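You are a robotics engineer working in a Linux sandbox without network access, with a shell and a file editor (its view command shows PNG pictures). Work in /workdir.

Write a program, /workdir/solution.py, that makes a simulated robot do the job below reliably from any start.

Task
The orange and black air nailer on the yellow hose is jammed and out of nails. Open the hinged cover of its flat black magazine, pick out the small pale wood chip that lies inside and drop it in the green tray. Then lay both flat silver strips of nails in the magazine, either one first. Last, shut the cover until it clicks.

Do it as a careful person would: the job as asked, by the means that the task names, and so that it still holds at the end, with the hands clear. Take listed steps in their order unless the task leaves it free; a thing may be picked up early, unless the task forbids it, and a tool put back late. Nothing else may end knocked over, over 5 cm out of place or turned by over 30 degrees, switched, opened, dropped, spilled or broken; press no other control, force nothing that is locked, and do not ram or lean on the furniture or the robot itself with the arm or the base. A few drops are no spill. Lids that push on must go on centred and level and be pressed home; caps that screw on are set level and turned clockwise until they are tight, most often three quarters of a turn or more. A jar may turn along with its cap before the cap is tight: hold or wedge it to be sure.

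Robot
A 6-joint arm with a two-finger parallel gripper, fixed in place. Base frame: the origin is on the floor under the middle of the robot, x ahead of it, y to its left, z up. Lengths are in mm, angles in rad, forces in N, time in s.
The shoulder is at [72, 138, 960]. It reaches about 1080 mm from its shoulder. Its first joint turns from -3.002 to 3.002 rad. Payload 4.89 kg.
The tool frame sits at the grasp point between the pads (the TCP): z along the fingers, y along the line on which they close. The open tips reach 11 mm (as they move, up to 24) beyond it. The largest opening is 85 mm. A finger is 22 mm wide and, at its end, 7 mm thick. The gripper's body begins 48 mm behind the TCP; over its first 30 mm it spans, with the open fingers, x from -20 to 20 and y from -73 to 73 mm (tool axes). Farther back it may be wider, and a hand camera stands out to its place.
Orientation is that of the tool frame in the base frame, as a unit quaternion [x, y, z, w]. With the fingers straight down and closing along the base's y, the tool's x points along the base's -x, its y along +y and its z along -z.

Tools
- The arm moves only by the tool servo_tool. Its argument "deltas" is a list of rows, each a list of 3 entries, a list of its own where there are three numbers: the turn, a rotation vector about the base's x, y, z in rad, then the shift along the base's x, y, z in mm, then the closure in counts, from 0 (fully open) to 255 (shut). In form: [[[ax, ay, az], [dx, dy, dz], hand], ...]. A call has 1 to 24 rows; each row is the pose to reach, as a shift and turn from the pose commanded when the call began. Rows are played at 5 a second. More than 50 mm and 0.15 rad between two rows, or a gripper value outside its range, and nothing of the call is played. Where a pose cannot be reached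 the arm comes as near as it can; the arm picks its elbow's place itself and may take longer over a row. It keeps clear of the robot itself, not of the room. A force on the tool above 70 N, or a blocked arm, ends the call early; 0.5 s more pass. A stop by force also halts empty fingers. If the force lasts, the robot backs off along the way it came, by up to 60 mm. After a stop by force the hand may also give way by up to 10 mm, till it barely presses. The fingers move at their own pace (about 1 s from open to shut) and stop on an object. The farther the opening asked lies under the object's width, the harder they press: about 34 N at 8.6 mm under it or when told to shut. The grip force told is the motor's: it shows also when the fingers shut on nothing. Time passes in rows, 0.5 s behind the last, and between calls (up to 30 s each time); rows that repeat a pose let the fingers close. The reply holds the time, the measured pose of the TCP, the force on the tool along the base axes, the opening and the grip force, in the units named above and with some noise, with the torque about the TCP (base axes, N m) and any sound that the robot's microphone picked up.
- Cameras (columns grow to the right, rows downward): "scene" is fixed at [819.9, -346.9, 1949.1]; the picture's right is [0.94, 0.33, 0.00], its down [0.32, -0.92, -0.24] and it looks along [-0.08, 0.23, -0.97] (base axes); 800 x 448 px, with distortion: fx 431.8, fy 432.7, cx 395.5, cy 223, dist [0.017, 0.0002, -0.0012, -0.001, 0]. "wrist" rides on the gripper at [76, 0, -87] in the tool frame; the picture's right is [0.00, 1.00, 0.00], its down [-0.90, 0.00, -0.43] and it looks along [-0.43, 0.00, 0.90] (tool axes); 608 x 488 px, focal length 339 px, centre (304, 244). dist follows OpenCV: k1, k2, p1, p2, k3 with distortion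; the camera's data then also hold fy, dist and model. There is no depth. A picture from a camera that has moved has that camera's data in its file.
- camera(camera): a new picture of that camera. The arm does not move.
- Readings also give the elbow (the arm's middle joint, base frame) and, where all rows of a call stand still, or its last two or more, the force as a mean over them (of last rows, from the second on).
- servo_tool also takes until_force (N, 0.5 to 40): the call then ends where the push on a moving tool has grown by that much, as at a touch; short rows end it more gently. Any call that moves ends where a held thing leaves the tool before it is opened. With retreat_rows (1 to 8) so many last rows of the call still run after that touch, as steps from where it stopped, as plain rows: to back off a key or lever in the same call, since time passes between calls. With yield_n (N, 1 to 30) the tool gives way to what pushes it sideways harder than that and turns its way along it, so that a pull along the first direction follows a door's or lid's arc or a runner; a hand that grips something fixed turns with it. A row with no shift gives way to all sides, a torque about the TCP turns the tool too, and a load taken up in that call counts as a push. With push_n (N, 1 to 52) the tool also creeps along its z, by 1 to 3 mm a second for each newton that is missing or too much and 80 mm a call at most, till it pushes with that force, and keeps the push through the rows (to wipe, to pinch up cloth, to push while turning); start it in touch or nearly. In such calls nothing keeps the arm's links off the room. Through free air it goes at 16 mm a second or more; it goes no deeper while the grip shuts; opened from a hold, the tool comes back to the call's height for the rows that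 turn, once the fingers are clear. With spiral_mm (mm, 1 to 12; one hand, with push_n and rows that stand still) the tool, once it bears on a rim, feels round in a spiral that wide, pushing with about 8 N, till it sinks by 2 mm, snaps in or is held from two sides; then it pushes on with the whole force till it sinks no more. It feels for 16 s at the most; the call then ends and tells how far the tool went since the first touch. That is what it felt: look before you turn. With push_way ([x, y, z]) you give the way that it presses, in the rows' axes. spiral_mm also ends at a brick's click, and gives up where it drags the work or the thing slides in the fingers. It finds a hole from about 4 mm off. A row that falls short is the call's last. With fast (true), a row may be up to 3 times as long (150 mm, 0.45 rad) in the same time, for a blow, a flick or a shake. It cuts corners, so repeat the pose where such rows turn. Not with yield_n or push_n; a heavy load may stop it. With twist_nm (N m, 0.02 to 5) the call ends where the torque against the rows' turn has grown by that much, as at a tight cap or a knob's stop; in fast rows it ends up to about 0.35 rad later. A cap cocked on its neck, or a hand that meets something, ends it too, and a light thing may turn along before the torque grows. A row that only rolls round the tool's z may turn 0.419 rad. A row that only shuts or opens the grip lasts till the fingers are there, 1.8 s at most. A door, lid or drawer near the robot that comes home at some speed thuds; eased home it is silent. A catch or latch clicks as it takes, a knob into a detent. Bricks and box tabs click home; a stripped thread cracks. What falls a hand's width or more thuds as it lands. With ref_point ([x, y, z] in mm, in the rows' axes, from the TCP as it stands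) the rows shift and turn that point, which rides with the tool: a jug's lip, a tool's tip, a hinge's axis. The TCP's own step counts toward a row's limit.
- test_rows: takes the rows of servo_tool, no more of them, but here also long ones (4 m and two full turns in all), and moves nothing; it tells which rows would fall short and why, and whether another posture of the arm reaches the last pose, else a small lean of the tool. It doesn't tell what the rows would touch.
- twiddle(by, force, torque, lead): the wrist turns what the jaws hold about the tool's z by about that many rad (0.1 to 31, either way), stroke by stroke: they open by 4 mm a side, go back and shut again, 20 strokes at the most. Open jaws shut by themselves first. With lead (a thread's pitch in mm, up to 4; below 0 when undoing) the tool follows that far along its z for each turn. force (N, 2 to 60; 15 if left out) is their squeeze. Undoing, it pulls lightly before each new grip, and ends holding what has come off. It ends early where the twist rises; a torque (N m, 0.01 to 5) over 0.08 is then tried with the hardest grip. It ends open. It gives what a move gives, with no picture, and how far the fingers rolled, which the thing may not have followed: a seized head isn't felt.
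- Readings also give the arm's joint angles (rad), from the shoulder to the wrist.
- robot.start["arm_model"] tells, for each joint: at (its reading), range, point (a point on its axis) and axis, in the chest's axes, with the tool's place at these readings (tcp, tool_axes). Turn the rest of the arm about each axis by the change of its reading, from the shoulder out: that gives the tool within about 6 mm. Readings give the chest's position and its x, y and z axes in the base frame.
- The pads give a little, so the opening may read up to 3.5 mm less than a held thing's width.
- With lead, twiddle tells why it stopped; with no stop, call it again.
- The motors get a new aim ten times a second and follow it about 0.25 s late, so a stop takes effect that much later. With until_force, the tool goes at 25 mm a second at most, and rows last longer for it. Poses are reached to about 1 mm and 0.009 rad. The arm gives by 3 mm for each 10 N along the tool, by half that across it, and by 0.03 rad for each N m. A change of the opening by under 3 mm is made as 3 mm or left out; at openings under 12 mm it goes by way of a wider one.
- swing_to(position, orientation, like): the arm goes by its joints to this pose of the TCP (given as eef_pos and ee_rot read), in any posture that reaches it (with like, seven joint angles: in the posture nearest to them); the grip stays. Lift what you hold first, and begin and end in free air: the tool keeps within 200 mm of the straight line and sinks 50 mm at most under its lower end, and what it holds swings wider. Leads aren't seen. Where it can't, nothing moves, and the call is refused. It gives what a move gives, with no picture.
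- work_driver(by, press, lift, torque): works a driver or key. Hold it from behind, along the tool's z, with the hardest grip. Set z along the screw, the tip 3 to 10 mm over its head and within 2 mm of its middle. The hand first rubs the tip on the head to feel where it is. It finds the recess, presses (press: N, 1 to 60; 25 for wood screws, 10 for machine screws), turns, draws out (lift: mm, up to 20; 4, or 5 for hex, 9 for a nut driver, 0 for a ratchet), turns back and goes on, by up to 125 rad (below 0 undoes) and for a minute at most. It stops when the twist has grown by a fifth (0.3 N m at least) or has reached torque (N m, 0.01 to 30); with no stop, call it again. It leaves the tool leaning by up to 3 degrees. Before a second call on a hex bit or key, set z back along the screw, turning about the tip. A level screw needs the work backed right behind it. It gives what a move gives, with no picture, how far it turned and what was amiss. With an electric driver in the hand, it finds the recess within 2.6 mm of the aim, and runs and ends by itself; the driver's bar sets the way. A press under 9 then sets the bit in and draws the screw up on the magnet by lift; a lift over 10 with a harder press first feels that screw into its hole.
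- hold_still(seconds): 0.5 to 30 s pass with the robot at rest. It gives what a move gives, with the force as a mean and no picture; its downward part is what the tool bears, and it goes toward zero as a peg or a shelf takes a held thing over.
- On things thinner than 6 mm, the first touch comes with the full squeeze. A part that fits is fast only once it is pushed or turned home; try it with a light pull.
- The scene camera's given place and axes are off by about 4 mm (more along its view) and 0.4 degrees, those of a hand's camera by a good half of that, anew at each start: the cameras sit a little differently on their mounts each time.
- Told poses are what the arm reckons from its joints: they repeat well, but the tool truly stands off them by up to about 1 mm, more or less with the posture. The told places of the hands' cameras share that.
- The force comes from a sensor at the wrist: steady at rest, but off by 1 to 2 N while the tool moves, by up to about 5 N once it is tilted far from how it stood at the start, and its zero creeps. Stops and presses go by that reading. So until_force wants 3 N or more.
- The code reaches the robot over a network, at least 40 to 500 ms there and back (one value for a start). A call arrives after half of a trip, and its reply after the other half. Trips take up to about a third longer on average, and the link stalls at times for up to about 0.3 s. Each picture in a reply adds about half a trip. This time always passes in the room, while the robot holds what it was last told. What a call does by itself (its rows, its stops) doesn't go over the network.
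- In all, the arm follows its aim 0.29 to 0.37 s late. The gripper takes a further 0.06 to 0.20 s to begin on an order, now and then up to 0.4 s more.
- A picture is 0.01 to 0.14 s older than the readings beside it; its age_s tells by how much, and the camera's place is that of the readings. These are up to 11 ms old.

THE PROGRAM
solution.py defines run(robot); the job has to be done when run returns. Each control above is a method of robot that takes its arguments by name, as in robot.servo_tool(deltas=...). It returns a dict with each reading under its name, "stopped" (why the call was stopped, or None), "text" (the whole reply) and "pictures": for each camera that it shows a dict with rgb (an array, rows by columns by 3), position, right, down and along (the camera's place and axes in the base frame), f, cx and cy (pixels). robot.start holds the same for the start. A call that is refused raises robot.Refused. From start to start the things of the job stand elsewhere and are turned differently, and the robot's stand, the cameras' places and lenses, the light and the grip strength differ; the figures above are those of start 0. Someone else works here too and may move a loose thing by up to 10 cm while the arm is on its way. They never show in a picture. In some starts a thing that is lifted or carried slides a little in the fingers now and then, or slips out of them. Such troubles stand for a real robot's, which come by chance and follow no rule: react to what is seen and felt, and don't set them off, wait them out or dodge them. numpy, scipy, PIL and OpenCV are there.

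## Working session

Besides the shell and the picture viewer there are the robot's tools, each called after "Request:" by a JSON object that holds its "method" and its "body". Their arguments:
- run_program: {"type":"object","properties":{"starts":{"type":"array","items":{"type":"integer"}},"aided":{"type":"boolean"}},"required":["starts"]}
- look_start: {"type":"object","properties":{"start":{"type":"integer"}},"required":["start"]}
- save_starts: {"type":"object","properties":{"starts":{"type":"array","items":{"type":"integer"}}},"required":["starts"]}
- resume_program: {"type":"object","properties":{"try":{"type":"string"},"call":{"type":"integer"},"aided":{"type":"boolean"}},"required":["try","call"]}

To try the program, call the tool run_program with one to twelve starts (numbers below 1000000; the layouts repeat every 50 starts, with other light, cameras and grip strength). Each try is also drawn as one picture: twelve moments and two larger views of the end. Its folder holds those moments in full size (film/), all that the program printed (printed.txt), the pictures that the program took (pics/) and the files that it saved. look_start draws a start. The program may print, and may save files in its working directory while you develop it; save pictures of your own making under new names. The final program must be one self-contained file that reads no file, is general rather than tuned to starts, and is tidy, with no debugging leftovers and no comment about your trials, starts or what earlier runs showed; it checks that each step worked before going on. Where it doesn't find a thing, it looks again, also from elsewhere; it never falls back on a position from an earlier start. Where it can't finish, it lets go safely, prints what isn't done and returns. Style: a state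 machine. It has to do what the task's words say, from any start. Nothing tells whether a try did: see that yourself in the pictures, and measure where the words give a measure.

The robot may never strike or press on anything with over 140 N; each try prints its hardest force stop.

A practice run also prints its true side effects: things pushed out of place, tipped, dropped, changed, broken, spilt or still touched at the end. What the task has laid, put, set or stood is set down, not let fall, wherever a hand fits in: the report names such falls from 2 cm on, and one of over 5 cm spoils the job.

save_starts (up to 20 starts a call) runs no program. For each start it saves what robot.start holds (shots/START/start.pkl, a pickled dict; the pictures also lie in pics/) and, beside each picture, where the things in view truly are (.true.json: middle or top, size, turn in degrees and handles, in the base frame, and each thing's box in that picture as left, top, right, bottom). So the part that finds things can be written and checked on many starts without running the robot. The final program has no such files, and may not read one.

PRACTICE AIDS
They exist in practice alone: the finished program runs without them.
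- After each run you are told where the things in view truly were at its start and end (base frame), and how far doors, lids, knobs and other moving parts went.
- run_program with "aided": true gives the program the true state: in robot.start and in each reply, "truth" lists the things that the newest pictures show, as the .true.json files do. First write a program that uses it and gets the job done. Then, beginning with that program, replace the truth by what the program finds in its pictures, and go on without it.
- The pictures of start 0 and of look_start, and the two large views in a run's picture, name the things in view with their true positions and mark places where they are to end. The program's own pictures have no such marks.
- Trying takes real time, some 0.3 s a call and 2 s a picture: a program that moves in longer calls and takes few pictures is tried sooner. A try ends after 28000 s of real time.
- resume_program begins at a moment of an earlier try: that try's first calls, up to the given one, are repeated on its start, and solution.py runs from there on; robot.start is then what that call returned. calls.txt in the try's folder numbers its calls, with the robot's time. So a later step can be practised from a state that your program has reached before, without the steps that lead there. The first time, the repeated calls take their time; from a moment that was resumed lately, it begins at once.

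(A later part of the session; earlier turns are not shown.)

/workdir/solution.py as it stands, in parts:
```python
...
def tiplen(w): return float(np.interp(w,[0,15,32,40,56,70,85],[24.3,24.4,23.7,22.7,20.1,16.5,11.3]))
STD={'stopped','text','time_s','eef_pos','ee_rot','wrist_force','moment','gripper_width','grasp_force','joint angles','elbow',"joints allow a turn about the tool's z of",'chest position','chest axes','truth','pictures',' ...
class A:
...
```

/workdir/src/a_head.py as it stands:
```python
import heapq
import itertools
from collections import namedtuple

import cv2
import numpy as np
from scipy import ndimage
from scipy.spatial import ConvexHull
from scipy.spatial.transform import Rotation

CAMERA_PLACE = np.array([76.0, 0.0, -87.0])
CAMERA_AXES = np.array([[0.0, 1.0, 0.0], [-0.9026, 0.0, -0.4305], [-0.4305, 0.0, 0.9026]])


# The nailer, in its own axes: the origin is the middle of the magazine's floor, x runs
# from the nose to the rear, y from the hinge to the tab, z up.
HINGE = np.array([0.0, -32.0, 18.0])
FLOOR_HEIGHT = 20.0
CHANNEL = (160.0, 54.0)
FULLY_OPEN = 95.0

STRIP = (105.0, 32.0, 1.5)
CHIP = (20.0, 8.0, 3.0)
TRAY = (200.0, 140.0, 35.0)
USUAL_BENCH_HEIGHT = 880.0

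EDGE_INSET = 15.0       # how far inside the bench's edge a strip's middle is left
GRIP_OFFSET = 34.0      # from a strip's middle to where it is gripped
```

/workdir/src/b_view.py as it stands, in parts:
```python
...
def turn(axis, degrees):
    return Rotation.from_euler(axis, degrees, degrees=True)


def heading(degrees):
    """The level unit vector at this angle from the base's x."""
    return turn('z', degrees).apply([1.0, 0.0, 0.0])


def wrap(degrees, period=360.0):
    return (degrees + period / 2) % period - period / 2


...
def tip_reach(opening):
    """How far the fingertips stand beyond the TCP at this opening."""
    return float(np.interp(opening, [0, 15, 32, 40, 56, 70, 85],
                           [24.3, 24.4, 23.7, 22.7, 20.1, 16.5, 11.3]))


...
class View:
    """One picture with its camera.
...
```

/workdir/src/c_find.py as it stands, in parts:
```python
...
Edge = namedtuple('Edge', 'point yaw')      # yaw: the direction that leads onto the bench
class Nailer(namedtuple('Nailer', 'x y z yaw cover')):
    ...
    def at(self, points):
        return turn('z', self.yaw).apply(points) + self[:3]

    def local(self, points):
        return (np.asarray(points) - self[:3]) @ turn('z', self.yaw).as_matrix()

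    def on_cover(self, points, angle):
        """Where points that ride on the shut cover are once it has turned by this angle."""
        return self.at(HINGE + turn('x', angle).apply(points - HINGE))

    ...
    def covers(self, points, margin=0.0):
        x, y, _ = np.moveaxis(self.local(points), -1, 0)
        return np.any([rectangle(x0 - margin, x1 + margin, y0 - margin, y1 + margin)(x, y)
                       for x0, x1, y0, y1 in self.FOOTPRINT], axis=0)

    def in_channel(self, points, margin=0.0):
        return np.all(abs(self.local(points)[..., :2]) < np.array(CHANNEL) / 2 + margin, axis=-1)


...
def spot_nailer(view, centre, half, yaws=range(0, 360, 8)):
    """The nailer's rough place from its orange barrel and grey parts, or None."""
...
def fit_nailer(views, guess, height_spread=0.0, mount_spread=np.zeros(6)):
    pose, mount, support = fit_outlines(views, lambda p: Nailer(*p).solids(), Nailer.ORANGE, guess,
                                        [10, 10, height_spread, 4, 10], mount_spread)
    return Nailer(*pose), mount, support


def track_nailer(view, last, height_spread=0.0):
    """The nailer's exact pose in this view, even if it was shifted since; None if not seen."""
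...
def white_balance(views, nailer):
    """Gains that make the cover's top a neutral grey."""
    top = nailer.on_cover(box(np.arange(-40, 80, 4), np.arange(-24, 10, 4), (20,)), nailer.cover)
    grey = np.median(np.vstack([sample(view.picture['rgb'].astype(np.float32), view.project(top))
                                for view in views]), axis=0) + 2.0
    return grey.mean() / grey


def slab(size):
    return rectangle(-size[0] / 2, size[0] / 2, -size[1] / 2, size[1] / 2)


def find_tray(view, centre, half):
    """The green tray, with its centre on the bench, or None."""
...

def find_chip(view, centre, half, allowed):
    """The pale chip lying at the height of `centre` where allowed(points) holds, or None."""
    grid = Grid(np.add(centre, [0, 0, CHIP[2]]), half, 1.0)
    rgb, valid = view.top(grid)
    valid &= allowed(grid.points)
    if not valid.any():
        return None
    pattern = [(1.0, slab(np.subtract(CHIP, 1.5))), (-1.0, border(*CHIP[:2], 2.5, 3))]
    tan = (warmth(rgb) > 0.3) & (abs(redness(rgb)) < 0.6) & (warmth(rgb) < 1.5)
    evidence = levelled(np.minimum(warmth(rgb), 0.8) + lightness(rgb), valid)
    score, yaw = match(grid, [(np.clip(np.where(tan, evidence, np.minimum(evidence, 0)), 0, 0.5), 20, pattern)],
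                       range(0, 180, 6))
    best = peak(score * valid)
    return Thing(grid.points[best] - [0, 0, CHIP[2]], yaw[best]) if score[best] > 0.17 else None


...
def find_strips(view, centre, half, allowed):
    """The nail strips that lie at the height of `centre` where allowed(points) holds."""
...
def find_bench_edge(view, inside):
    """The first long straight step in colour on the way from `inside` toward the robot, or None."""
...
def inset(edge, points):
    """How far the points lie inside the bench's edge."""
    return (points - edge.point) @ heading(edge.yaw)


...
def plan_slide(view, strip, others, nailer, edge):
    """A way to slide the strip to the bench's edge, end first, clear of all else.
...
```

```bash
cd /workdir; cat > src/d_arm.py <<'EOF'
# ---------------------------------------------------------------- the arm

def hand(yaw, roll=0.0, pitch=0.0):
    """Fingers down and turned by yaw, then tipped about y and x. At yaw 0 they close along y."""
    return turn('x', roll) * turn('y', pitch) * turn('z', yaw) * Rotation.from_quat([0, 1, 0, 0])


def pointing(rotation):
    return rotation.apply([0.0, 0.0, 1.0])


def hand_yaw(rotation):
    """The hand's yaw, in the range that the wrist can turn through."""
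    x, y, _ = rotation.apply([-1.0, 0.0, 0.0])
    return wrap(np.degrees(np.arctan2(y, x)) + 25.0) - 25.0


def up(height):
    return np.array([0.0, 0.0, height])


class Arm:
    """Moves the fingertips. A pose is the point between the tips and the hand's rotation."""

    def __init__(self, robot):
        self.robot, self.reading = robot, robot.start
        self.asked = self.gap = self.opening
        self.aim = self.tcp, self.rotation
        self.clicked = False
        self.base = np.add(robot.start['chest position'], robot.start['arm_model']['point'][0])

    @property
    def tcp(self):
        return np.array(self.reading['eef_pos'], float)

    @property
    def rotation(self):
        return Rotation.from_quat(self.reading['ee_rot'])

    @property
    def opening(self):
        return self.reading['gripper_width']

    @property
    def tip(self):
        return self.tcp + tip_reach(self.gap) * pointing(self.rotation)

    def holds(self, least, most):
        return least < self.opening < most and self.reading['grasp_force'] > 5.0

    def outward(self, tip):
        """The direction from the arm's base to the point, as a yaw."""
        x, y, _ = tip - self.base
        return np.degrees(np.arctan2(y, x))

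    def reaches(self, tip, rotation):
        """Whether the elbow stays a little bent at this pose."""
        along = pointing(rotation)
        wrist = tip - (WRIST_TO_TCP + tip_reach(self.gap)) * along - self.base
        azimuth = np.arctan2(wrist[1], wrist[0]) - np.arcsin(min(ARM_OFFSET / np.hypot(*wrist[:2]), 1.0))
        across = heading(np.degrees(azimuth) + 90)
        link = np.cross(along, across)
        return np.linalg.norm(wrist - WRIST_LINK * link / np.linalg.norm(link) - ARM_OFFSET * across) < LONGEST_STRETCH

    def leaned(self, tip, rotation):
        """The rotation, leaned away from the base by as little as brings the tip within reach."""
        for lean in range(0, 51, 3):
            result = Rotation.from_rotvec(np.radians(lean) * heading(self.outward(tip) - 90)) * rotation
            if self.reaches(tip, result):
                break
        return result

    def play(self, rows, **stops):
        closure = int(np.clip(round(255 * (1 - self.asked / 85.0)), 0, 255))
        self.reading = self.robot.servo_tool(deltas=[[*row, closure] for row in rows], **stops)
        self.clicked |= any(line.startswith('heard') and 'click' in line for line in self.reading['text'].splitlines())

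    def follow(self, poses, opening=None, step=40.0, swing=7.0, in_touch=False, **stops):
        """Go through the poses in rows of `step` mm and `swing` degrees. False if stopped early.

        In touch the arm gives, so the way is then reckoned from the last aim, not from the reading.
        """
        if opening is not None:
            self.asked = self.gap = opening
        origin = self.aim if in_touch else (self.tcp, self.rotation)
        way, (place, rotation) = [], origin
        for tip, goal in poses:
            shift = tip - tip_reach(self.gap) * pointing(goal) - place
            spin = (goal * rotation.inv()).as_rotvec()
            count = max(1, int(np.ceil(max(np.linalg.norm(shift) / step, np.degrees(np.linalg.norm(spin)) / swing))))
            way += [(place + shift * k / count, Rotation.from_rotvec(spin * k / count) * rotation)
                    for k in range(1, count + 1)]
            place, rotation = way[-1]
        for first in range(0, len(way), 24):
            part = way[first:first + 24]
            self.play([[(goal * origin[1].inv()).as_rotvec().tolist(), (point - origin[0]).tolist()]
                       for point, goal in part], **stops)
            origin = self.aim = part[-1]
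            if self.reading['stopped'] or 'out of reach' in self.reading['text']:
                self.aim = self.tcp, self.rotation
                return False
        return True

    def move(self, tip, rotation=None, **options):
        return self.follow([(tip, self.rotation if rotation is None else rotation)], **options)

    def feel(self, tip, rotation=None, step=2.0, force=3.0):
        """Creep toward the point. True if something was touched on the way."""
        self.move(tip, rotation, step=step, until_force=force)
        return 'force' in (self.reading['stopped'] or '')

    def fingers(self, opening):
        """Open or shut the fingers where they are."""
        self.asked = opening
        self.play([[[0, 0, 0], [0, 0, 0]]] * 3)
        self.gap = self.opening

    def withdraw(self, distance):
        """Back off along the fingers."""
        tip, rotation = self.tip - distance * pointing(self.rotation), self.rotation
        return self.move(tip, rotation, step=10) or self.move(tip, rotation, step=10)

    def travel(self, tip, rotation, height, opening=None):
        """Rise to `height`, cross over and come down to the pose."""
        above = np.append(tip[:2], max(tip[2], height))
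        if self.tip[2] < height - 10:
            raised = np.append(self.tip[:2], height)
            self.move(raised, self.leaned(raised, self.rotation))
        way = [(above, self.leaned(above, rotation)), (tip, rotation)]
        start, end = hand_yaw(self.rotation), hand_yaw(rotation)
        if abs(end - start) > 120:
            halfway = (self.tip + above) / 2
            way.insert(0, (halfway, self.leaned(halfway, hand((start + end) / 2))))
        return self.follow(way, opening)


EOF
cat >> src/a_head.py <<'EOF'
# The arm's links.
ARM_OFFSET, WRIST_LINK, WRIST_TO_TCP, LONGEST_STRETCH = 134.0, 100.0, 242.0, 806.0


EOF
cat > src/e_job.py <<'EOF'
# ---------------------------------------------------------------- the job

class NailerLost(Exception):
    """The nailer isn't where it was last seen, nor near there."""


class Job:
    """The state machine. Each state does one step, checks it and returns the next state."""

    MOST_VISITS = 9

    def __init__(self, robot):
        self.robot, self.arm = robot, Arm(robot)
        self.mount, self.gains = np.zeros(6), 1.0
        self.nailer = self.tray = self.edge = None
        self.chip_place = None      # where the chip was lost, if it was
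        self.strip = self.slide = self.strip_top = None
        self.chip_in_tray, self.strips_laid, self.shut = False, 0, False

    def run(self):
        state, visits = self.locate_nailer, Counter()
        while state and visits[state] < self.MOST_VISITS:
            visits[state] += 1
            try:
                state = state()
            except NailerLost:
                self.let_go()
                state = self.locate_nailer
            except self.robot.Refused as refusal:
                print('A move was refused:', refusal)
                self.let_go()
                state = self.locate_nailer
        self.let_go()
        self.report()

    def next_task(self):
        if self.strips_laid == 2:
            return self.shut_cover
        if self.nailer.cover < FULLY_OPEN - 5:
            return self.open_cover
        return self.choose_strip if self.chip_in_tray else self.pick_chip

    def let_go(self):
        """Set down whatever is in the hand, and lift the hand clear."""
        arm = self.arm
        if arm.holds(3, 60):
            arm.feel(arm.tip - up(120), step=4)
            arm.fingers(arm.opening + 6)
        if arm.tip[2] < self.safe_height:
            arm.withdraw(30)
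            arm.travel(arm.tip, arm.rotation, self.safe_height) if False else None
            raised = np.append(arm.tip[:2], self.safe_height)
            arm.move(raised, arm.leaned(raised, arm.rotation))

    def report(self):
        left = [text for text, done in (('the chip is not in the tray', self.chip_in_tray),
                                        (f'{self.strips_laid} of 2 strips are laid', self.strips_laid == 2),
                                        ('the cover is not clicked shut on them', self.shut)) if not done]
        print('Not done: ' + '; '.join(left) if left else 'Done.')

    # ---- looking

    @property
    def safe_height(self):
        """A height of the fingertips that clears the open cover."""
        return (self.nailer.bench if self.nailer else USUAL_BENCH_HEIGHT) + 130.0

    def grasp(self, yaw, roll=0.0, pitch=0.0):
        """A rotation of the hand, given in the nailer's axes."""
        return turn('z', self.nailer.yaw) * hand(yaw, roll, pitch)

    def picture(self):
        picture = self.robot.camera(camera='wrist')['pictures']['wrist']
        return View(picture, self.mount, self.gains, self.arm.opening)

    def overview(self):
        return View(self.robot.camera(camera='scene')['pictures']['scene'])

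    def look_from(self, tip, rotation, opening=None):
        self.arm.travel(tip, self.arm.leaned(tip, rotation), self.safe_height, opening)
        return self.picture()

    def nailer_stayed(self, view, slack):
        """Update the nailer's pose from the view; True if it is within `slack` mm of the old one."""
        nailer = track_nailer(view, self.nailer)
        if nailer is None:
            return False
        ends = box((-90, 90), (0,), (0,))
        shift = np.linalg.norm(nailer.at(ends) - self.nailer.at(ends), axis=1).max()
        self.nailer = nailer
        return shift < slack

    def look_at_nailer(self, place, yaw, opening=None):
        """A view from this place over the nailer, following it if it has been moved."""
        for _ in range(3):
            view = self.look_from(self.nailer.at(place), self.grasp(yaw), opening)
            if self.nailer_stayed(view, 20):
                return view
        raise NailerLost

    def views_about(self, centre, height=200.0):
        """Views of the place, then of its surroundings."""
        for shift, yaw in (((0, 0), 0), ((0, 0), -90), ((-60, 160), 0), ((-60, -160), 0), ((100, 0), 0)):
            yield self.look_from(centre + [*shift, height], hand(yaw))

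    # ---- finding the nailer

    def search_views(self):
        yield self.overview()
        for place in ((600, -150), (600, -450), (600, 200), (450, -150), (750, -150)):
            yield self.look_from(np.array([*place, USUAL_BENCH_HEIGHT + 300]), hand(0), 85)

    def locate_nailer(self):
        """Find the nailer, and calibrate the wrist camera on it from three sides."""
        centre = [700.0, -100.0, USUAL_BENCH_HEIGHT + FLOOR_HEIGHT]
        for view in self.search_views():
            rough = spot_nailer(view, centre, 700)
            view = rough and self.look_from(rough.at([-50, -30, 210]), hand(0), 85)
            nailer = rough and track_nailer(view, rough, height_spread=15)
            if nailer:
                break
        else:
            return None
        self.nailer = nailer
        views = [view] + [self.look_at_nailer(place, yaw)
                          for place, yaw in (((0, -20, 130), -90), ((-20, 0, 110), 0), ((0, 10, 110), 90))]
        nailer, mount, support = fit_nailer(views, self.nailer, 5.0, [2, 2, 2, 0.3, 0.3, 0.3])
        if support < 0.5:
            return self.locate_nailer
        self.nailer, self.mount = nailer, mount
        if nailer.cover < 30:
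            self.gains = white_balance(views, nailer)
        return self.next_task()

    # ---- the cover

    def open_cover(self):
        if self.nailer.cover < 40:
            self.pull_tab()
        if self.nailer.cover >= 40:
            self.push_cover_upright()
        self.look_at_nailer((0, 30, 115), 90, opening=40)
        return self.next_task()

    def pull_tab(self):
        """Take the tab by its ends and swing the cover half open."""
        arm = self.arm

        def pose(angle):
            return self.nailer.on_cover(np.array([10.0, 22.5, 32.0]), angle), self.grasp(90, angle - 55)

        start = max(self.nailer.cover, 0.0) if self.nailer.cover > 4 else 0.0
        tip, rotation = pose(start)
        arm.travel(tip - 45 * pointing(rotation), rotation, self.safe_height, opening=58)
        if not self.nailer_stayed(self.picture(), 8):
            return
        tip, rotation = pose(start)
        blocked = arm.feel(tip - 2.6 * pointing(rotation), rotation, step=5, force=6)
        if not blocked:
            arm.fingers(0)
            if arm.holds(34, 44):
                angles = [start + lift for lift in (1, 2, 3, 4, 5, 7)] + [*np.arange(start + 10, 50, 4), 50, 50]
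                arm.follow([pose(angle) for angle in angles], in_touch=True)
            arm.fingers(58)
        arm.withdraw(40)
        self.nailer_stayed(self.picture(), 8)

    def push_cover_upright(self):
        """Push the half-open cover to its stop from below, with the corner of the shut fingertips."""
        rotation = self.grasp(90, -55)

        def pose(angle, back=(0, 0, 0)):
            corner = self.nailer.on_cover(np.array([10.0, 22.0, 15.0]), angle)
            return corner - rotation.apply([11.0, 0.0, 0.0]) + turn('z', self.nailer.yaw).apply(back), rotation

        start = self.nailer.cover - 10
        self.arm.follow([pose(start, (0, 45, 60)), pose(start, (0, 35, 15))], opening=0)
        self.arm.follow([pose(angle) for angle in (*np.arange(start, FULLY_OPEN, 6), FULLY_OPEN + 1.5)], step=8)
        self.arm.withdraw(50)

    def shut_cover(self):
        """Swing the cover down with the shut fingertips and press it until it clicks."""
        arm = self.arm
        self.look_at_nailer((-20, 10, 115), 0)
        rotation = self.grasp(0, 0, -10)

        def behind(angle, clearance):
            height = 20 + 7 * np.sin(np.radians(angle)) + clearance
            return self.nailer.on_cover(np.array([-35.0, 20.0, height]), angle), rotation

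        start = max(self.nailer.cover, 5.0)
        arm.travel(*behind(start, 12), self.safe_height, opening=0)
        arm.clicked = False
        arm.follow([behind(angle, 0) for angle in (*np.arange(start, 5, -8), 5, 5)], step=10)
        for force in (15, 28, 42):
            if not arm.clicked:
                arm.feel(arm.tip - up(12 + force / 2), step=1.5, force=force)
                arm.move(behind(5, 0)[0], rotation, step=5)
        self.look_at_nailer((-20, -20, 130), -90)
        self.shut = arm.clicked and self.nailer.cover < 4
        return None if self.shut else self.shut_cover

    # ---- the chip

    def seek_chip(self):
        """Look for the chip in the magazine, then round where it was lost."""
        for yaw in (-90, 90):
            view = self.look_at_nailer((0, 10, 115), yaw, opening=30)
            chip = find_chip(view, self.nailer[:3], 90, lambda points: self.nailer.in_channel(points, -2))
            if chip or self.chip_place is not None:
                break
        if chip is None:
            centre = np.append(self.nailer[:2] if self.chip_place is None else self.chip_place[:2], self.nailer.bench)
            for view in self.views_about(centre, 150):
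                chip = find_chip(view, centre, 220, lambda points: ~self.nailer.covers(points))
                if chip:
                    break
        return chip

    def pick_chip(self):
        arm = self.arm
        chip = self.seek_chip()
        if chip is None:
            return None
        if self.tray and tray_holds(self.tray, chip.centre):
            self.chip_in_tray = True
            return self.next_task()
        inside = self.nailer.in_channel(chip.centre)
        skew = wrap(chip.yaw - self.nailer.yaw + 90, 180)
        rotation = self.grasp(-90 + (np.clip(wrap(skew, 90), -15, 15) if inside else skew))
        opening = 32 if inside and abs(skew) > 20 else 22
        rotation = arm.leaned(chip.centre + up(35), rotation)
        arm.travel(chip.centre + up(35), rotation, self.safe_height, opening)
        chip = find_chip(self.picture(), chip.centre, 40, lambda points: np.linalg.norm(points - chip.centre, axis=-1) < 25)
        if chip is None:
            return self.pick_chip
        spot = self.nailer.local(chip.centre)
        spot = self.nailer.at(np.clip(spot, (-70, -13, 0), (60, 13, 0))) if inside else chip.centre
        arm.move(spot + up(7), rotation, step=15)
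        if arm.feel(spot - up(6), rotation):
            arm.move(arm.tip + up(0.5))
            arm.fingers(0)
        arm.move(arm.tip + up(32), step=10)
        if arm.holds(4, 23):
            return self.drop_chip
        self.let_go()
        return self.pick_chip

    def seek_tray(self):
        centre = np.append(self.nailer[:2], self.nailer.bench)
        tray = find_tray(self.overview(), centre, 600)
        if tray is None:
            for view in self.views_about(self.nailer.at([100, 200, -FLOOR_HEIGHT]), 250):
                tray = find_tray(view, centre, 600)
                if tray:
                    break
        return tray

    def drop_chip(self):
        """Carry the chip over the tray, let it go just above the floor and see that it lies there."""
        arm = self.arm
        tray = self.seek_tray()
        for _ in range(4):
            if tray is None or not arm.holds(4, 23):
                break
            self.tray = tray
            spot = tray.centre - 15 * heading(arm.outward(tray.centre)) + up(4)
            hover = spot + up(55)
            rotation = arm.leaned(hover, hand(arm.outward(spot) - 150))
            if self.nailer.in_channel(arm.tip):
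                arm.move(self.nailer.at([self.nailer.local(arm.tip)[0], 70, 40]))
            if not arm.holds(4, 23) or not arm.travel(hover, rotation, hover[2]):
                break
            tray = find_tray(self.picture(), self.tray.centre, 260) or self.seek_tray()
            if tray and np.linalg.norm(tray.centre - self.tray.centre) < 22:
                arm.move(spot + up(25), rotation, step=15)
                arm.feel(spot + up(8), rotation, step=4)
                arm.fingers(28)
                arm.move(hover, rotation, step=20)
                self.chip_in_tray = find_chip(self.picture(), spot, 100, lambda p: tray_holds(tray, p)) is not None
                break
        if self.chip_in_tray:
            return self.next_task()
        self.chip_place = arm.tip
        self.let_go()
        return self.pick_chip

    # ---- the strips

    def find_edge(self):
        """The bench's front edge, once two views from different places agree on it."""
        inside, edges = self.nailer.at([-100, -120, -FLOOR_HEIGHT]), []
        for shift, yaw in (((-20, -40, 190), -90), ((-30, -50, 290), 0), ((-70, 30, 230), -90), ((-90, 0, 250), 0)):
            edge = find_bench_edge(self.look_from(inside + shift, hand(yaw), 85), inside)
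            for other in edges if edge else []:
                if abs(inset(other, edge.point)) < 3.5 and abs(other.yaw - edge.yaw) < 1.5:
                    return Edge((edge.point + other.point) / 2, (edge.yaw + other.yaw) / 2)
            edges += [edge] if edge else []
        return None

    def on_bench(self, points):
        return (inset(self.edge, points) > 0) & ~self.nailer.covers(points)

    def choose_strip(self):
        """Find the strips on the bench, and pick the one that slides to the edge most easily."""
        self.edge = self.edge or self.find_edge()
        if self.edge is None:
            return self.choose_strip
        centre = self.nailer.at([-130, -170, -FLOOR_HEIGHT])
        for shift in ((0, 0), (-20, 230), (0, -200), (130, 230), (130, -100)):
            view = self.look_from(centre + [*shift, 290], hand(0), 85)
            self.nailer_stayed(view, 20)
            strips = find_strips(view, centre + [*shift, 0], 420, self.on_bench)
            if strips:
                plans = [(*plan_slide(view, strip, [s for s in strips if s is not strip], self.nailer, self.edge), strip)
                         for strip in strips]
                _, self.slide, self.strip = min(plans, key=lambda plan: plan[0])
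                return self.slide_strip
        return None

    def strip_near(self, centre, slack):
        """The strip within `slack` mm of this place in a new picture, or None."""
        def near(points):
            return np.linalg.norm((points - centre)[..., :2], axis=-1) < slack + 60
        strips = find_strips(self.picture(), np.append(centre[:2], self.nailer.bench), 160, near)
        strips = [strip for strip in strips if np.linalg.norm((strip.centre - centre)[:2]) < slack]
        return min(strips, key=lambda strip: np.linalg.norm(strip.centre - centre), default=None)

    def slide_strip(self):
        """Press both fingertips on the strip and slide it until one end stands out over the edge."""
        arm, slant = self.arm, self.slide[0][1]
        square = self.edge.yaw + (90 if slant < 0 else -90)
        hover = self.strip.centre + up(65)
        arm.travel(hover, arm.leaned(hover, hand(square + slant)), self.safe_height, opening=60)
        strip = self.strip_near(self.strip.centre, 8)
        if strip is None or abs(wrap(strip.yaw - self.strip.yaw, 180)) > 5:
            return self.choose_strip
        rotation = hand(square + slant + wrap(strip.yaw - self.strip.yaw, 180))
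        arm.follow([(strip.centre + up(25), rotation), (strip.centre + up(8), rotation)], step=15)
        if not arm.feel(strip.centre - up(6), rotation) or arm.tip[2] > strip.centre[2] + 7:
            return self.choose_strip
        self.strip_top = arm.tip[2]
        pressed = [(np.append(centre[:2], self.strip_top - 3), hand(square + angle)) for centre, angle in self.slide]
        arm.follow([(arm.tip - up(3), rotation)] + pressed[1:] + pressed[-1:], step=8, swing=6, in_touch=True)
        arm.withdraw(20)
        return self.pick_strip

    def pick_strip(self):
        """Grip the end that stands out by its two edges, and lift the strip."""
        arm, goal = self.arm, self.slide[-1][0]
        arm.travel(goal + up(65), hand(self.edge.yaw), goal[2] + 65, opening=42)
        strip = self.strip_near(goal, 40)
        if (strip is None or abs(inset(self.edge, strip.centre) - EDGE_INSET) > 5
                or abs(wrap(strip.yaw - self.edge.yaw, 180)) > 6):
            return self.choose_strip
        yaw = self.edge.yaw + wrap(strip.yaw - self.edge.yaw, 180)
        spot = np.append((strip.centre - GRIP_OFFSET * heading(yaw))[:2], self.strip_top)
        arm.move(spot + up(12), hand(yaw), step=20)
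        if arm.feel(spot - up(5), hand(yaw), step=3, force=4):
            return self.choose_strip
        arm.fingers(27)
        arm.move(arm.tip + up(14) + 8 * heading(yaw), step=6)
        return self.lay_strip if arm.holds(29, 35) else self.choose_strip

    def lay_strip(self):
        """Carry the strip round the nailer's nose and set it down in the magazine.

        The hand leans away from the open cover, and the lower fingertip feels for the floor.
        """
        arm = self.arm

        def pose(x, y, z, roll=0.0):
            return self.nailer.at([x, y, z]), self.grasp(0, roll)

        x, y, _ = self.nailer.local(arm.tip)
        lane, height = (-228, 22) if x < -235 else (x + 20, 52)
        side = 1 if y < 150 else 0
        way = [pose(lane, y, height), pose(lane, 85, height), pose(-GRIP_OFFSET, 85, height)]
        arm.follow(way + [pose(-GRIP_OFFSET, 45, 31, LAY_ROLL)], step=30)
        for _ in range(3):
            if not arm.holds(29, 35):
                return self.check_strips
            if self.nailer_stayed(self.picture(), 8):
                arm.move(*pose(-GRIP_OFFSET, LAY_SHIFT, 31, LAY_ROLL), step=12)
                if not arm.holds(29, 35):
                    return self.check_strips
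                self.picture()
                arm.feel(*pose(-GRIP_OFFSET, LAY_SHIFT, 2, LAY_ROLL), step=2.5)
                if self.nailer.local(arm.tip)[2] < 15:
                    break
            arm.follow([(arm.tip + up(max(0.0, 31 - self.nailer.local(arm.tip)[2])), arm.rotation),
                        pose(-GRIP_OFFSET, 45, 31, LAY_ROLL)], step=15)
        else:
            raise NailerLost
        arm.move(arm.tip + up(1))
        arm.fingers(36)
        arm.move(arm.tip + up(15) + 3 * heading(self.nailer.yaw + 90), step=5)
        arm.withdraw(50)
        self.strips_laid += 1
        return self.check_strips

    def check_strips(self):
        self.look_at_nailer((0, 0, 110), -90)
        self.look_at_nailer((-20, 10, 110), 0)
        return self.next_task()


def run(robot):
    Job(robot).run()
EOF
sed -i 's/from collections import namedtuple/from collections import Counter, namedtuple/; s/^GRIP_OFFSET = 34.0 .*/&\nLAY_ROLL = -24.0        # the lean of the hand that clears the open cover\nLAY_SHIFT = -4.5        # off the channel'"'"'s middle, so that the leaning fingers clear its wall/' src/a_head.py
sed -i '/if False else None/d; /side = 1 if y < 150/d' src/e_job.py
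python - <<'EOF'
s=open('/workdir/src/c_find.py').read()
s=s.replace('''def find_chip(''','''def tray_holds(tray, points):
    offset = (points - tray.centre) @ turn('z', tray.yaw).as_matrix()
    return slab(np.subtract(TRAY, 14))(offset[..., 0], offset[..., 1])


def find_chip(''')
open('/workdir/src/c_find.py','w').write(s)
EOF
cat > dev/hook.py <<'EOF'


# ======== development logging
import pickle, functools, traceback
np.set_printoptions(precision=1, suppress=True, linewidth=250)
_D = dict(state='', n=0, truth={}, job=None, calls=0)
def log(*x):
    with open('log.txt', 'a') as f: print(*x, file=f)
def _fmt(r):
    if isinstance(r, Nailer): return 'N' + str(np.array(r))
    if isinstance(r, (Thing, Edge)): return f'{np.array(r[0])}@{r[1]:.1f}'
    if isinstance(r, list): return '[' + ', '.join(map(_fmt, r)) + ']'
    return str(r)
def _tr(l):
    out = []
    for t in l.get('truth', []):
        n = t['name']
        if n == 'nailer magazine': out.append(f"M{t['top']}@{t['yaw']-90:.0f}")
        if n == 'nailer magazine cover': out.append(f"cov{t['now']}")
        if n in ('wood chip', 'brad strip', 'sorting tray'): out.append(f"{n.split()[1]}{[int(v) for v in t['centre']]}@{t['yaw']:.0f}/{t['tilt']}")
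    return ' '.join(sorted(out)).replace('.0,', ',').replace('.0]', ']')
class _Robot:
    def __init__(s, r): s.r = r; s.start = r.start; s.Refused = r.Refused
    def servo_tool(s, **kw):
        l = s.r.servo_tool(**kw); _D['calls'] += 1; j = _D['job']; R = Rotation.from_quat(l['ee_rot'])
        tip = np.array(l['eef_pos']) + tip_reach(l['gripper_width']) * pointing(R)
        ex = [x[:60] for x in l['text'].split('\n') if x.startswith(('heard', 'stopped', 'out of'))]
        tr = _tr(l); new = tr != _D.get('last'); _D['last'] = tr
        log(f"  #{_D['calls']} t{l['time_s']:.0f}", j.nailer.local(tip) if j.nailer else tip, f"yaw{hand_yaw(R):.0f}", 'F', np.array(l['wrist_force']), 'w', l['gripper_width'], 'g', l['grasp_force'], *ex, tr if new else '')
        return l
    def camera(s, camera):
        l = s.r.camera(camera=camera); _D['n'] += 1; _D['calls'] += 1; j = _D['job']
        p = dict(l['pictures'][camera]); 
        pickle.dump(dict(pic=p, truth=l.get('truth'), opening=j.arm.opening, state=_D['state'], mount=j.mount, gains=j.gains, nailer=j.nailer and tuple(j.nailer), cam=camera, tip=j.arm.tip, quat=j.arm.rotation.as_quat(), laid=j.strips_laid), open(f"v{_D['n']:02d}.pkl", 'wb'))
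        _D['last'] = _tr(l); log(f"  PIC {_D['n']} {camera}", _D['last'])
        return l
    def __getattr__(s, k): return getattr(s.r, k)
def _wrap(name):
    f = globals()[name]
    def g(*a, **k):
        r = f(*a, **k); log('     ', name, _fmt(r) if name != 'plan_slide' else (round(r[0]), len(r[1]), r[1][-1][0])); return r
    globals()[name] = g
for _n in ('track_nailer', 'find_tray', 'find_chip', 'find_strips', 'find_bench_edge', 'plan_slide', 'strip_in_channel', 'strip_in_hand'):
    if _n in globals(): _wrap(_n)
def _state(name):
    f = getattr(Job, name)
    @functools.wraps(f)
    def g(self, *a):
        _D['state'] = name; log('STATE', name); r = f(self, *a)
        if name == 'locate_nailer': log('     CAL', _fmt(self.nailer), np.round(self.mount, 2).tolist(), np.round(self.gains, 2).tolist())
        return r
    setattr(Job, name, g)
for _n in ('locate_nailer', 'open_cover', 'pick_chip', 'drop_chip', 'choose_strip', 'slide_strip', 'pick_strip', 'lay_strip', 'check_strips', 'shut_cover', 'recover_strip', 'nudge_strip', 'locate_tray', 'check_chip'):
    if hasattr(Job, _n): _state(_n)
def run(robot):
    j = _D['job'] = Job(_Robot(robot)); j.run()
EOF
cat > mk.sh <<'EOF'
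#!/bin/bash
cd /workdir; cat src/[a-e]_*.py > solution.py; [ "$1" = final ] || cat dev/hook.py >> solution.py; python -c "import solution" && wc -l solution.py
EOF
chmod +x mk.sh; ./mk.sh
```

```text
1168 solution.py
```

Request:
{"method": "run_program", "body": {"starts": [53], "aided": true}}

```text
start 53: the program ran to its end; ended at 222 s after 128 calls; force stops 0; side effects: none; picture: runs/014_start53/film.png
truly, at the start (base frame, mm): nailer magazine cover middle [781.0, -194.0, 918.0], turned to -0.0 degrees (shut 0.0, open 95.0); sorting tray middle [856.0, -17.0, 897.0], turned 5.0 degrees; brad strip middle [601.0, -455.0, 881.0], turned 146.0 degrees; nailer magazine top [770.0, -198.0, 900.0], turned 90.0 degrees; brad strip middle [569.0, -283.0, 881.0], turned 97.0 degrees
truly, at the end (base frame, mm): nailer magazine cover middle [780.0, -192.0, 918.0], turned to -0.0 degrees (shut 0.0, open 95.0); wood chip middle [837.0, -15.0, 885.0], turned -151.0 degrees; sorting tray middle [856.0, -17.0, 897.0], turned 5.0 degrees; nailer magazine top [769.0, -196.0, 900.0], turned 91.0 degrees; brad nailer trigger middle [720.0, -257.0, 910.0], slid to -0.0 (shut 0.0, open 6.0); brad nailer middle [753.0, -252.0, 909.0], turned 91.0 degrees; blow gun trigger middle [841.0, -475.0, 892.0], slid to -0.0 (shut 0.0, open 8.0); blow gun middle [861.0, -435.0, 892.0], turned 75.0 degrees; walnut panel middle [1030.0, -200.0, 889.0], turned 0.0 degrees
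truly, parts that move: nailer magazine cover turns from 0 (shut) to 95 (open) degrees: -0 at the start, -0 to 95 on the way, -0 at the end; brad nailer trigger slides from 0 (shut) to 6 (open) mm: -0 at the start, -0 to -0 on the way, -0 at the end; blow gun trigger slides from 0 (shut) to 8 (open) mm: -0 at the start, -0 to -0 on the way, -0 at the end
Done.
```

```bash
cd /workdir; wc -l src/*; sed -E 's/ (sorting )?tray\[[^ ]* [^ ]* [^ ]*//; s/: the force on the tool changed.*was//' runs/014_start53/log.txt | cut -c1-170 | awk '/STATE shut_cover/{p=1} /STATE choose_strip/{c++} (c<2||p)'
```

```text
   36 src/a_head.py
  259 src/b_view.py
  274 src/c_find.py
  136 src/d_arm.py
  407 src/e_job.py
 1112 total
STATE locate_nailer
  PIC 1 scene M[770, -198, 900]@0 cov-0.0 strip[569, -283, 881]@97/0 strip[601, -455, 881]@146/0
  #2 t4 [ 710.1 -229.9 1110.2] yaw-0 F [-0.3 -0.2  0. ] w 85.1 g 0.1 
  PIC 2 wrist M[770, -198, 900]@0 cov-0.0 strip[569, -283, 881]@97/0 strip[601, -455, 881]@146/0
      track_nailer N[ 770.3 -197.8  898.5   -0.4   -1. ]
  #4 t8 [ -0.4 -20.2 129.8] yaw-90 F [-0.3  0.3  0.2] w 85.1 g 0.0 
  PIC 3 wrist M[770, -198, 900]@0 cov-0.0 strip[569, -283, 881]@97/0 strip[601, -455, 881]@146/0
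      track_nailer N[ 769.3 -198.2  898.5   -0.2    0.1]
  #6 t12 [-19.3   0.3 109.9] yaw-0 F [ 0.2 -0.2  0.7] w 85.1 g 0.1 
  PIC 4 wrist M[770, -198, 900]@0 cov-0.0 strip[569, -283, 881]@97/0 strip[601, -455, 881]@146/0
      track_nailer N[ 770.3 -197.5  898.5   -0.    -1.3]
  #8 t16 [  0.1  10.  110.5] yaw90 F [-0.8 -0.2  0. ] w 85.1 g 0.0 
  PIC 5 wrist M[770, -198, 900]@0 cov-0.0 strip[569, -283, 881]@97/0 strip[601, -455, 881]@146/0
      track_nailer N[ 769.2 -196.5  898.5   -0.2   -1. ]
     CAL N[ 769.3 -197.5  898.6   -0.    -0.8] [0.4, -1.27, -0.55, 0.12, 0.07, 0.18] [0.9900000095367432, 0.9800000190734863, 1.0199999809265137]
STATE open_cover
  #10 t20 [ 9.8 58.8 57.6] yaw90 F [-0.1  0.5 -0.1] w 58.2 g 0.0 
  PIC 6 wrist M[770, -198, 900]@0 cov-0.0 strip[569, -283, 881]@97/0 strip[601, -455, 881]@146/0
      track_nailer N[ 769.3 -195.6  898.6    0.5   -0.6]
  #12 t22 [ 9.6 25.1 33.3] yaw91 F [ 0.3  0.8 -0.3] w 58.2 g 0.1 
  #13 t24 [10.  22.9 31.8] yaw91 F [ 0.   0.9 -0.6] w 40.0 g 41.0 M[769, -197, 900]@0 cov0.0 strip[569, -283, 881]@97/0 strip[601, -455, 881]@146/0
  #14 t29 [ 9.5 -6.3 70.7] yaw91 F [-1.   3.6  2.3] w 40.0 g 40.6 M[769, -197, 900]@1 cov48.8 strip[569, -283, 881]@97/0 strip[601, -455, 881]@146/0
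  #15 t31 [10.2 -6.9 72.1] yaw91 F [0.  0.6 0.6] w 58.2 g 0.0 M[769, -197, 900]@1 cov49.0 strip[569, -283, 881]@97/0 strip[601, -455, 881]@146/0
  #16 t32 [  9.7  -3.9 112.2] yaw91 F [ 0.4  0.  -0.2] w 58.2 g 0.0 
  PIC 7 wrist M[769, -197, 900]@1 cov49.0 strip[569, -283, 881]@97/0 strip[601, -455, 881]@146/0
      track_nailer N[ 768.1 -195.1  898.6    1.    49.7]
  #18 t35 [10.2 53.2 56.2] yaw91 F [0.3 0.1 0.2] w 0.0 g 34.0 
  #19 t39 [ 10.2 -29.2  62.6] yaw91 F [-0.1  0.7 -0.7] w 0.0 g 33.4 M[769, -197, 900]@1 cov94.3 strip[569, -283, 881]@97/0 strip[601, -455, 881]@146/0
  #20 t41 [ 9.  11.6 91.7] yaw91 F [ 0.1 -0.4 -0.8] w 0.0 g 33.8 
  #21 t42 [  9.9  12.  109.8] yaw91 F [ 0.1  0.2 -1.2] w 0.0 g 33.5 
  #22 t45 [ -0.   29.9 115.4] yaw91 F [ 0.2  0.  -0.4] w 40.0 g 0.0 
  PIC 8 wrist M[769, -197, 900]@1 chip[769, -197, 902]@-89/0 cov94.3 strip[569, -283, 881]@97/0 strip[601, -455, 881]@146/0
      track_nailer N[ 768.1 -195.4  898.6    0.8   94.8]
STATE pick_chip
  #24 t51 [ -0.2  11.8 114.6] yaw-75 F [ 0.   0.4 -0.4] w 30.1 g 0.2 
  #25 t52 [  0.    9.9 114.7] yaw-89 F [-0.4  0.1  0.5] w 30.1 g 0.1 
  PIC 9 wrist M[769, -197, 900]@1 chip[769, -197, 902]@-89/0 cov94.3 strip[569, -283, 881]@97/0 strip[601, -455, 881]@146/0
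      track_nailer N[ 768.5 -195.7  898.6    1.    94.8]
      find_chip [ 768.5 -196.7  898.6]@90.0
  #27 t54 [ 0.  -1.  34.4] yaw-90 F [0.5 0.1 0.5] w 22.1 g 0.1 
  PIC 10 wrist M[769, -197, 900]@1 chip[769, -197, 902]@-89/0 cov94.3 strip[569, -283, 881]@97/0 strip[601, -455, 881]@146/0
      find_chip [ 768.5 -196.7  898.6]@90.0
  #29 t55 [-0.2 -0.7  7.4] yaw-90 F [0.2 0.1 0.4] w 22.1 g 0.1 
  #30 t57 [-0.5 -0.9  0.3] yaw-90 F [0.1 0.  0.1] w 22.1 g 0.0 stopped in row 6: the force on the tool changed by as much a 
  #31 t58 [-0.4 -0.9  0.3] yaw-90 F [0.2 0.4 0.1] w 22.1 g 0.0 
  #32 t60 [-0.4 -0.9  0.3] yaw-90 F [0.6 0.1 0.9] w 8.0 g 42.0 M[769, -197, 900]@1 chip[768, -197, 902]@-90/0 cov94.3 strip[569, -283, 881]@97/0 strip[601, -455, 881]@146
  #33 t62 [-0.2 -0.9 32.5] yaw-90 F [ 0.2 -0.2 -0.5] w 8.0 g 41.6 M[769, -197, 900]@1 chip[768, -197, 934]@-90/0 cov94.3 strip[569, -283, 881]@97/0 strip[601, -455, 881]@
STATE drop_chip
  PIC 11 scene M[769, -197, 900]@1 chip[768, -197, 934]@-90/0 cov94.3 strip[569, -283, 881]@97/0 strip[601, -455, 881]@146/0
      find_tray [852.5 -15.7 878.6]@0.0
  #35 t63 [-0.2 70.3 39.7] yaw-90 F [-0.1 -0.2  0.1] w 8.0 g 42.2 M[769, -197, 900]@1 chip[767, -126, 941]@-90/0 cov94.3 strip[569, -283, 881]@97/0 strip[601, -455, 881]@
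  #36 t66 [ 71.9 178.8  39.4] yaw-151 F [ 0.  -0.5 -0.2] w 8.0 g 41.7 M[769, -197, 900]@1 chip[838, -16, 941]@-151/1 cov94.3 strip[569, -283, 881]@97/0 strip[601, -455, 8
  PIC 12 wrist chip[838, -16, 941]@-151/1 cov94.3 strip[569, -283, 881]@97/0 strip[601, -455, 881]@146/0
      find_tray [856.5 -19.7 878.6]@0.0
  #38 t67 [ 73.  179.1   8.9] yaw-151 F [ 0.2 -0.1  0.6] w 8.0 g 41.7 chip[838, -16, 910]@-151/1 cov94.3 strip[569, -283, 881]@97/0 strip[601, -455, 881]@146/0
  #39 t69 [ 71.9 178.5  -7.9] yaw-151 F [-0.1  0.1  0.3] w 8.0 g 41.9 chip[837, -16, 894]@-151/0 cov94.3 strip[569, -283, 881]@97/0 strip[601, -455, 881]@146/0
  #40 t71 [ 71.3 179.2  -7.5] yaw-151 F [0.1 0.  0.4] w 28.2 g 0.2 chip[837, -15, 885]@-151/0 cov94.3 strip[569, -283, 881]@97/0 strip[601, -455, 881]@146/0
  #41 t72 [ 72.2 178.8  38.9] yaw-151 F [-0.3 -0.2 -0.7] w 28.2 g 0.0 
  PIC 13 wrist chip[837, -15, 885]@-151/0 cov94.3 strip[569, -283, 881]@97/0 strip[601, -455, 881]@146/0
      find_chip [836.5 -15.4 882.6]@24.0
STATE choose_strip
  #43 t74 [ 72.4 178.9 110. ] yaw-151 F [ 0.1  0.5 -0.3] w 28.2 g 0.1 
  #44 t77 [-120.8 -160.   170.1] yaw-90 F [ 0.4  0.5 -0.3] w 85.1 g 0.0 
  PIC 14 wrist cov94.3 strip[569, -283, 881]@97/0 strip[601, -455, 881]@146/0
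      find_bench_edge [ 530.6 -317.4  878.6]@0.5
  #46 t80 [-130.2 -168.8  270. ] yaw-0 F [ 0.4  0.1 -0.5] w 85.1 g 0.0 
  PIC 15 wrist chip[837, -15, 885]@-151/0 cov94.3 strip[569, -283, 881]@97/0 strip[601, -455, 881]@146/0
      find_bench_edge [ 531.6 -317.4  878.6]@0.2
  #48 t82 [-130.3 -170.5  270.2] yaw-0 F [ 0.1  0.2 -0.2] w 85.1 g 0.1 
  PIC 16 wrist chip[837, -15, 885]@-151/0 cov94.3 strip[569, -283, 881]@97/0 strip[601, -455, 881]@146/0
      track_nailer N[ 767.6 -196.6  898.6    0.7   94.7]
      find_strips [[ 601.7 -456.1  878.6]@55.7, [ 569.2 -283.5  878.6]@7.3]
      plan_slide (17, 19, array([ 547. , -456.4,  878.6]))
      plan_slide (6, 8, array([ 545.9, -283.7,  878.6]))
STATE slide_strip
  #50 t86 [-199.5  -83.8   44.9] yaw-82 F [ 0.   0.2 -0.1] w 60.5 g 0.0 
  PIC 17 wrist cov94.3 strip[569, -283, 881]@97/0 strip[601, -455, 881]@146/0
      find_strips [[ 568.5 -283.3  878.6]@7.1]
  #52 t88 [-200.3  -84.6  -11.6] yaw-83 F [0.4 0.1 0.4] w 60.5 g 0.1 
  #53 t90 [-200.   -84.6  -18.1] yaw-83 F [0.1 0.2 1.4] w 60.5 g 0.2 stopped in row 7: the force on the tool changed by as much a 
  #54 t93 [-222.4  -84.5  -18.5] yaw-89 F [ 0.4 -0.4  5.9] w 60.8 g 1.2 cov94.3 strip[550, -283, 881]@94/0 strip[601, -455, 881]@146/0
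  #55 t94 [-222.5  -84.2   -1.4] yaw-89 F [-0.1  0.6 -0.8] w 60.5 g 0.1 
STATE pick_strip
  #56 t95 [-222.5  -84.2   45.4] yaw-89 F [-0.3  0.3 -1. ] w 60.5 g 0.1 
  #57 t99 [-223.4  -84.4   45. ] yaw0 F [-0.3  0.4 -0.5] w 42.2 g 0.1 
  PIC 18 wrist cov94.3 strip[550, -283, 881]@94/0 strip[601, -455, 881]@146/0
      find_strips [[ 549.9 -282.3  878.6]@4.1]
  #59 t100 [-253.   -84.8   -6.2] yaw4 F [ 0.3 -0.1  0.2] w 42.2 g 0.0 
  #60 t102 [-252.2  -85.5  -23.5] yaw4 F [-0.3 -0.2  0.1] w 42.2 g 0.0 
  #61 t105 [-252.2  -85.5  -24.8] yaw4 F [-0.5 -0.2  0.6] w 32.0 g 24.8 
  #62 t106 [-244.9  -84.8  -10.3] yaw4 F [-0.6  0.1 -1. ] w 32.0 g 24.5 cov94.3 strip[557, -282, 895]@94/0 strip[601, -455, 881]@146/0
STATE lay_strip
  #63 t111 [-33.4  45.   30.7] yaw1 F [-0.3  0.9 -0.9] w 32.0 g 24.2 cov94.3 strip[601, -455, 881]@146/0 strip[767, -149, 936]@91/23
  PIC 19 wrist cov94.3 strip[601, -455, 881]@146/0 strip[767, -149, 936]@91/23
      track_nailer N[ 768.4 -195.1  898.6    0.7   97. ]
  #65 t113 [-33.8  -4.4  30.7] yaw1 F [ 0.4  0.8 -0.9] w 32.0 g 23.4 cov94.3 strip[601, -455, 881]@146/0 strip[768, -197, 936]@91/24
  PIC 20 wrist M[769, -197, 900]@1 cov94.3 strip[601, -455, 881]@146/0 strip[768, -197, 936]@91/24
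  #67 t116 [-33.4  -5.2  13.6] yaw1 F [ 0.  -0.1 -0.7] w 32.0 g 24.5 stopped in row 9: the force on the tool changed by as much a M[769, -197, 900]@1 cov94.3 strip[601, -
  #68 t116 [-33.7  -4.9  15.3] yaw1 F [ 0.   0.7 -0.7] w 32.0 g 24.1 M[769, -197, 900]@1 cov94.3 strip[601, -455, 881]@146/0 strip[768, -198, 921]@91/24
  #69 t118 [-33.7  -5.3  16.1] yaw1 F [ 0.  -2.2  1.1] w 35.5 g 0.1 M[769, -197, 900]@1 cov94.3 strip[601, -455, 881]@146/0 strip[767, -205, 901]@90/0
  #70 t120 [-34.   -1.5  30.7] yaw1 F [ 0.   0.1 -0.8] w 35.5 g 0.1 M[769, -196, 900]@1 cov94.3 strip[601, -455, 881]@146/0 strip[766, -205, 901]@90/0
  #71 t122 [-34.4  18.8  76.4] yaw1 F [ 0.1  0.3 -0.8] w 35.5 g 0.0 
STATE check_strips
  #72 t123 [-34.2  18.9 110.1] yaw1 F [ 0.1  0.3 -0.1] w 35.5 g 0.1 
  #73 t127 [  0.5  -0.2 110.1] yaw-90 F [0.  0.7 0. ] w 35.5 g 0.0 
  PIC 21 wrist M[769, -196, 900]@1 cov94.3 strip[601, -455, 881]@146/0 strip[766, -205, 901]@90/0
      track_nailer N[ 768.6 -195.1  898.6    1.1   95.4]
  #75 t130 [-20.   10.6 110.1] yaw1 F [-0.2  0.2 -0.1] w 35.5 g 0.1 
  PIC 22 wrist M[769, -196, 900]@1 chip[837, -15, 885]@-151/0 cov94.3 strip[601, -455, 881]@146/0 strip[766, -205, 901]@90/0
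      track_nailer N[ 768.1 -194.7  898.6    0.9   94.8]
STATE shut_cover
  #120 t208 [-20.2   9.8 115.4] yaw1 F [-0.3  0.  -0.5] w 35.5 g 0.0 
  PIC 33 wrist M[769, -196, 900]@1 chip[837, -15, 885]@-151/0 cov95.0 strip[767, -204, 901]@90/0 strip[768, -197, 903]@90/0
      track_nailer N[ 767.9 -193.7  898.6    1.1   95.5]
  #122 t210 [-34.9 -58.1  67.9] yaw1 F [0.5 0.9 0.5] w 0.0 g 33.3 
  #123 t213 [-35.   19.6  24.5] yaw1 F [0.2 0.5 0.8] w 0.0 g 33.7 M[769, -196, 900]@1 chip[837, -15, 885]@-151/0 cov3.6 strip[20150, -62950, -99999]@90/0 strip[767, -204,
  #124 t216 [-35.   19.9  20.7] yaw1 F [-0.3 -0.2  2.1] w 0.0 g 31.9 heard: click stopped in row 10: the force on the tool changed by as much  M[769, -196, 900]@1 chip[83
  #125 t217 [-35.1  19.9  23.3] yaw1 F [ 0.   0.6 -0.2] w 0.0 g 33.5 
  #126 t218 [-35.3  20.  110.7] yaw1 F [ 0.   0.5 -0.8] w 0.0 g 33.9 
  #127 t222 [-20.  -20.6 129.8] yaw-89 F [ 0.   0.8 -0.2] w 0.0 g 33.8 
  PIC 34 wrist M[769, -196, 900]@1 cov-0.0 strip[20150, -62950, -99999]@90/0 strip[767, -204, 901]@90/0
      track_nailer N[ 768.  -195.   898.6    1.1   -0. ]
```

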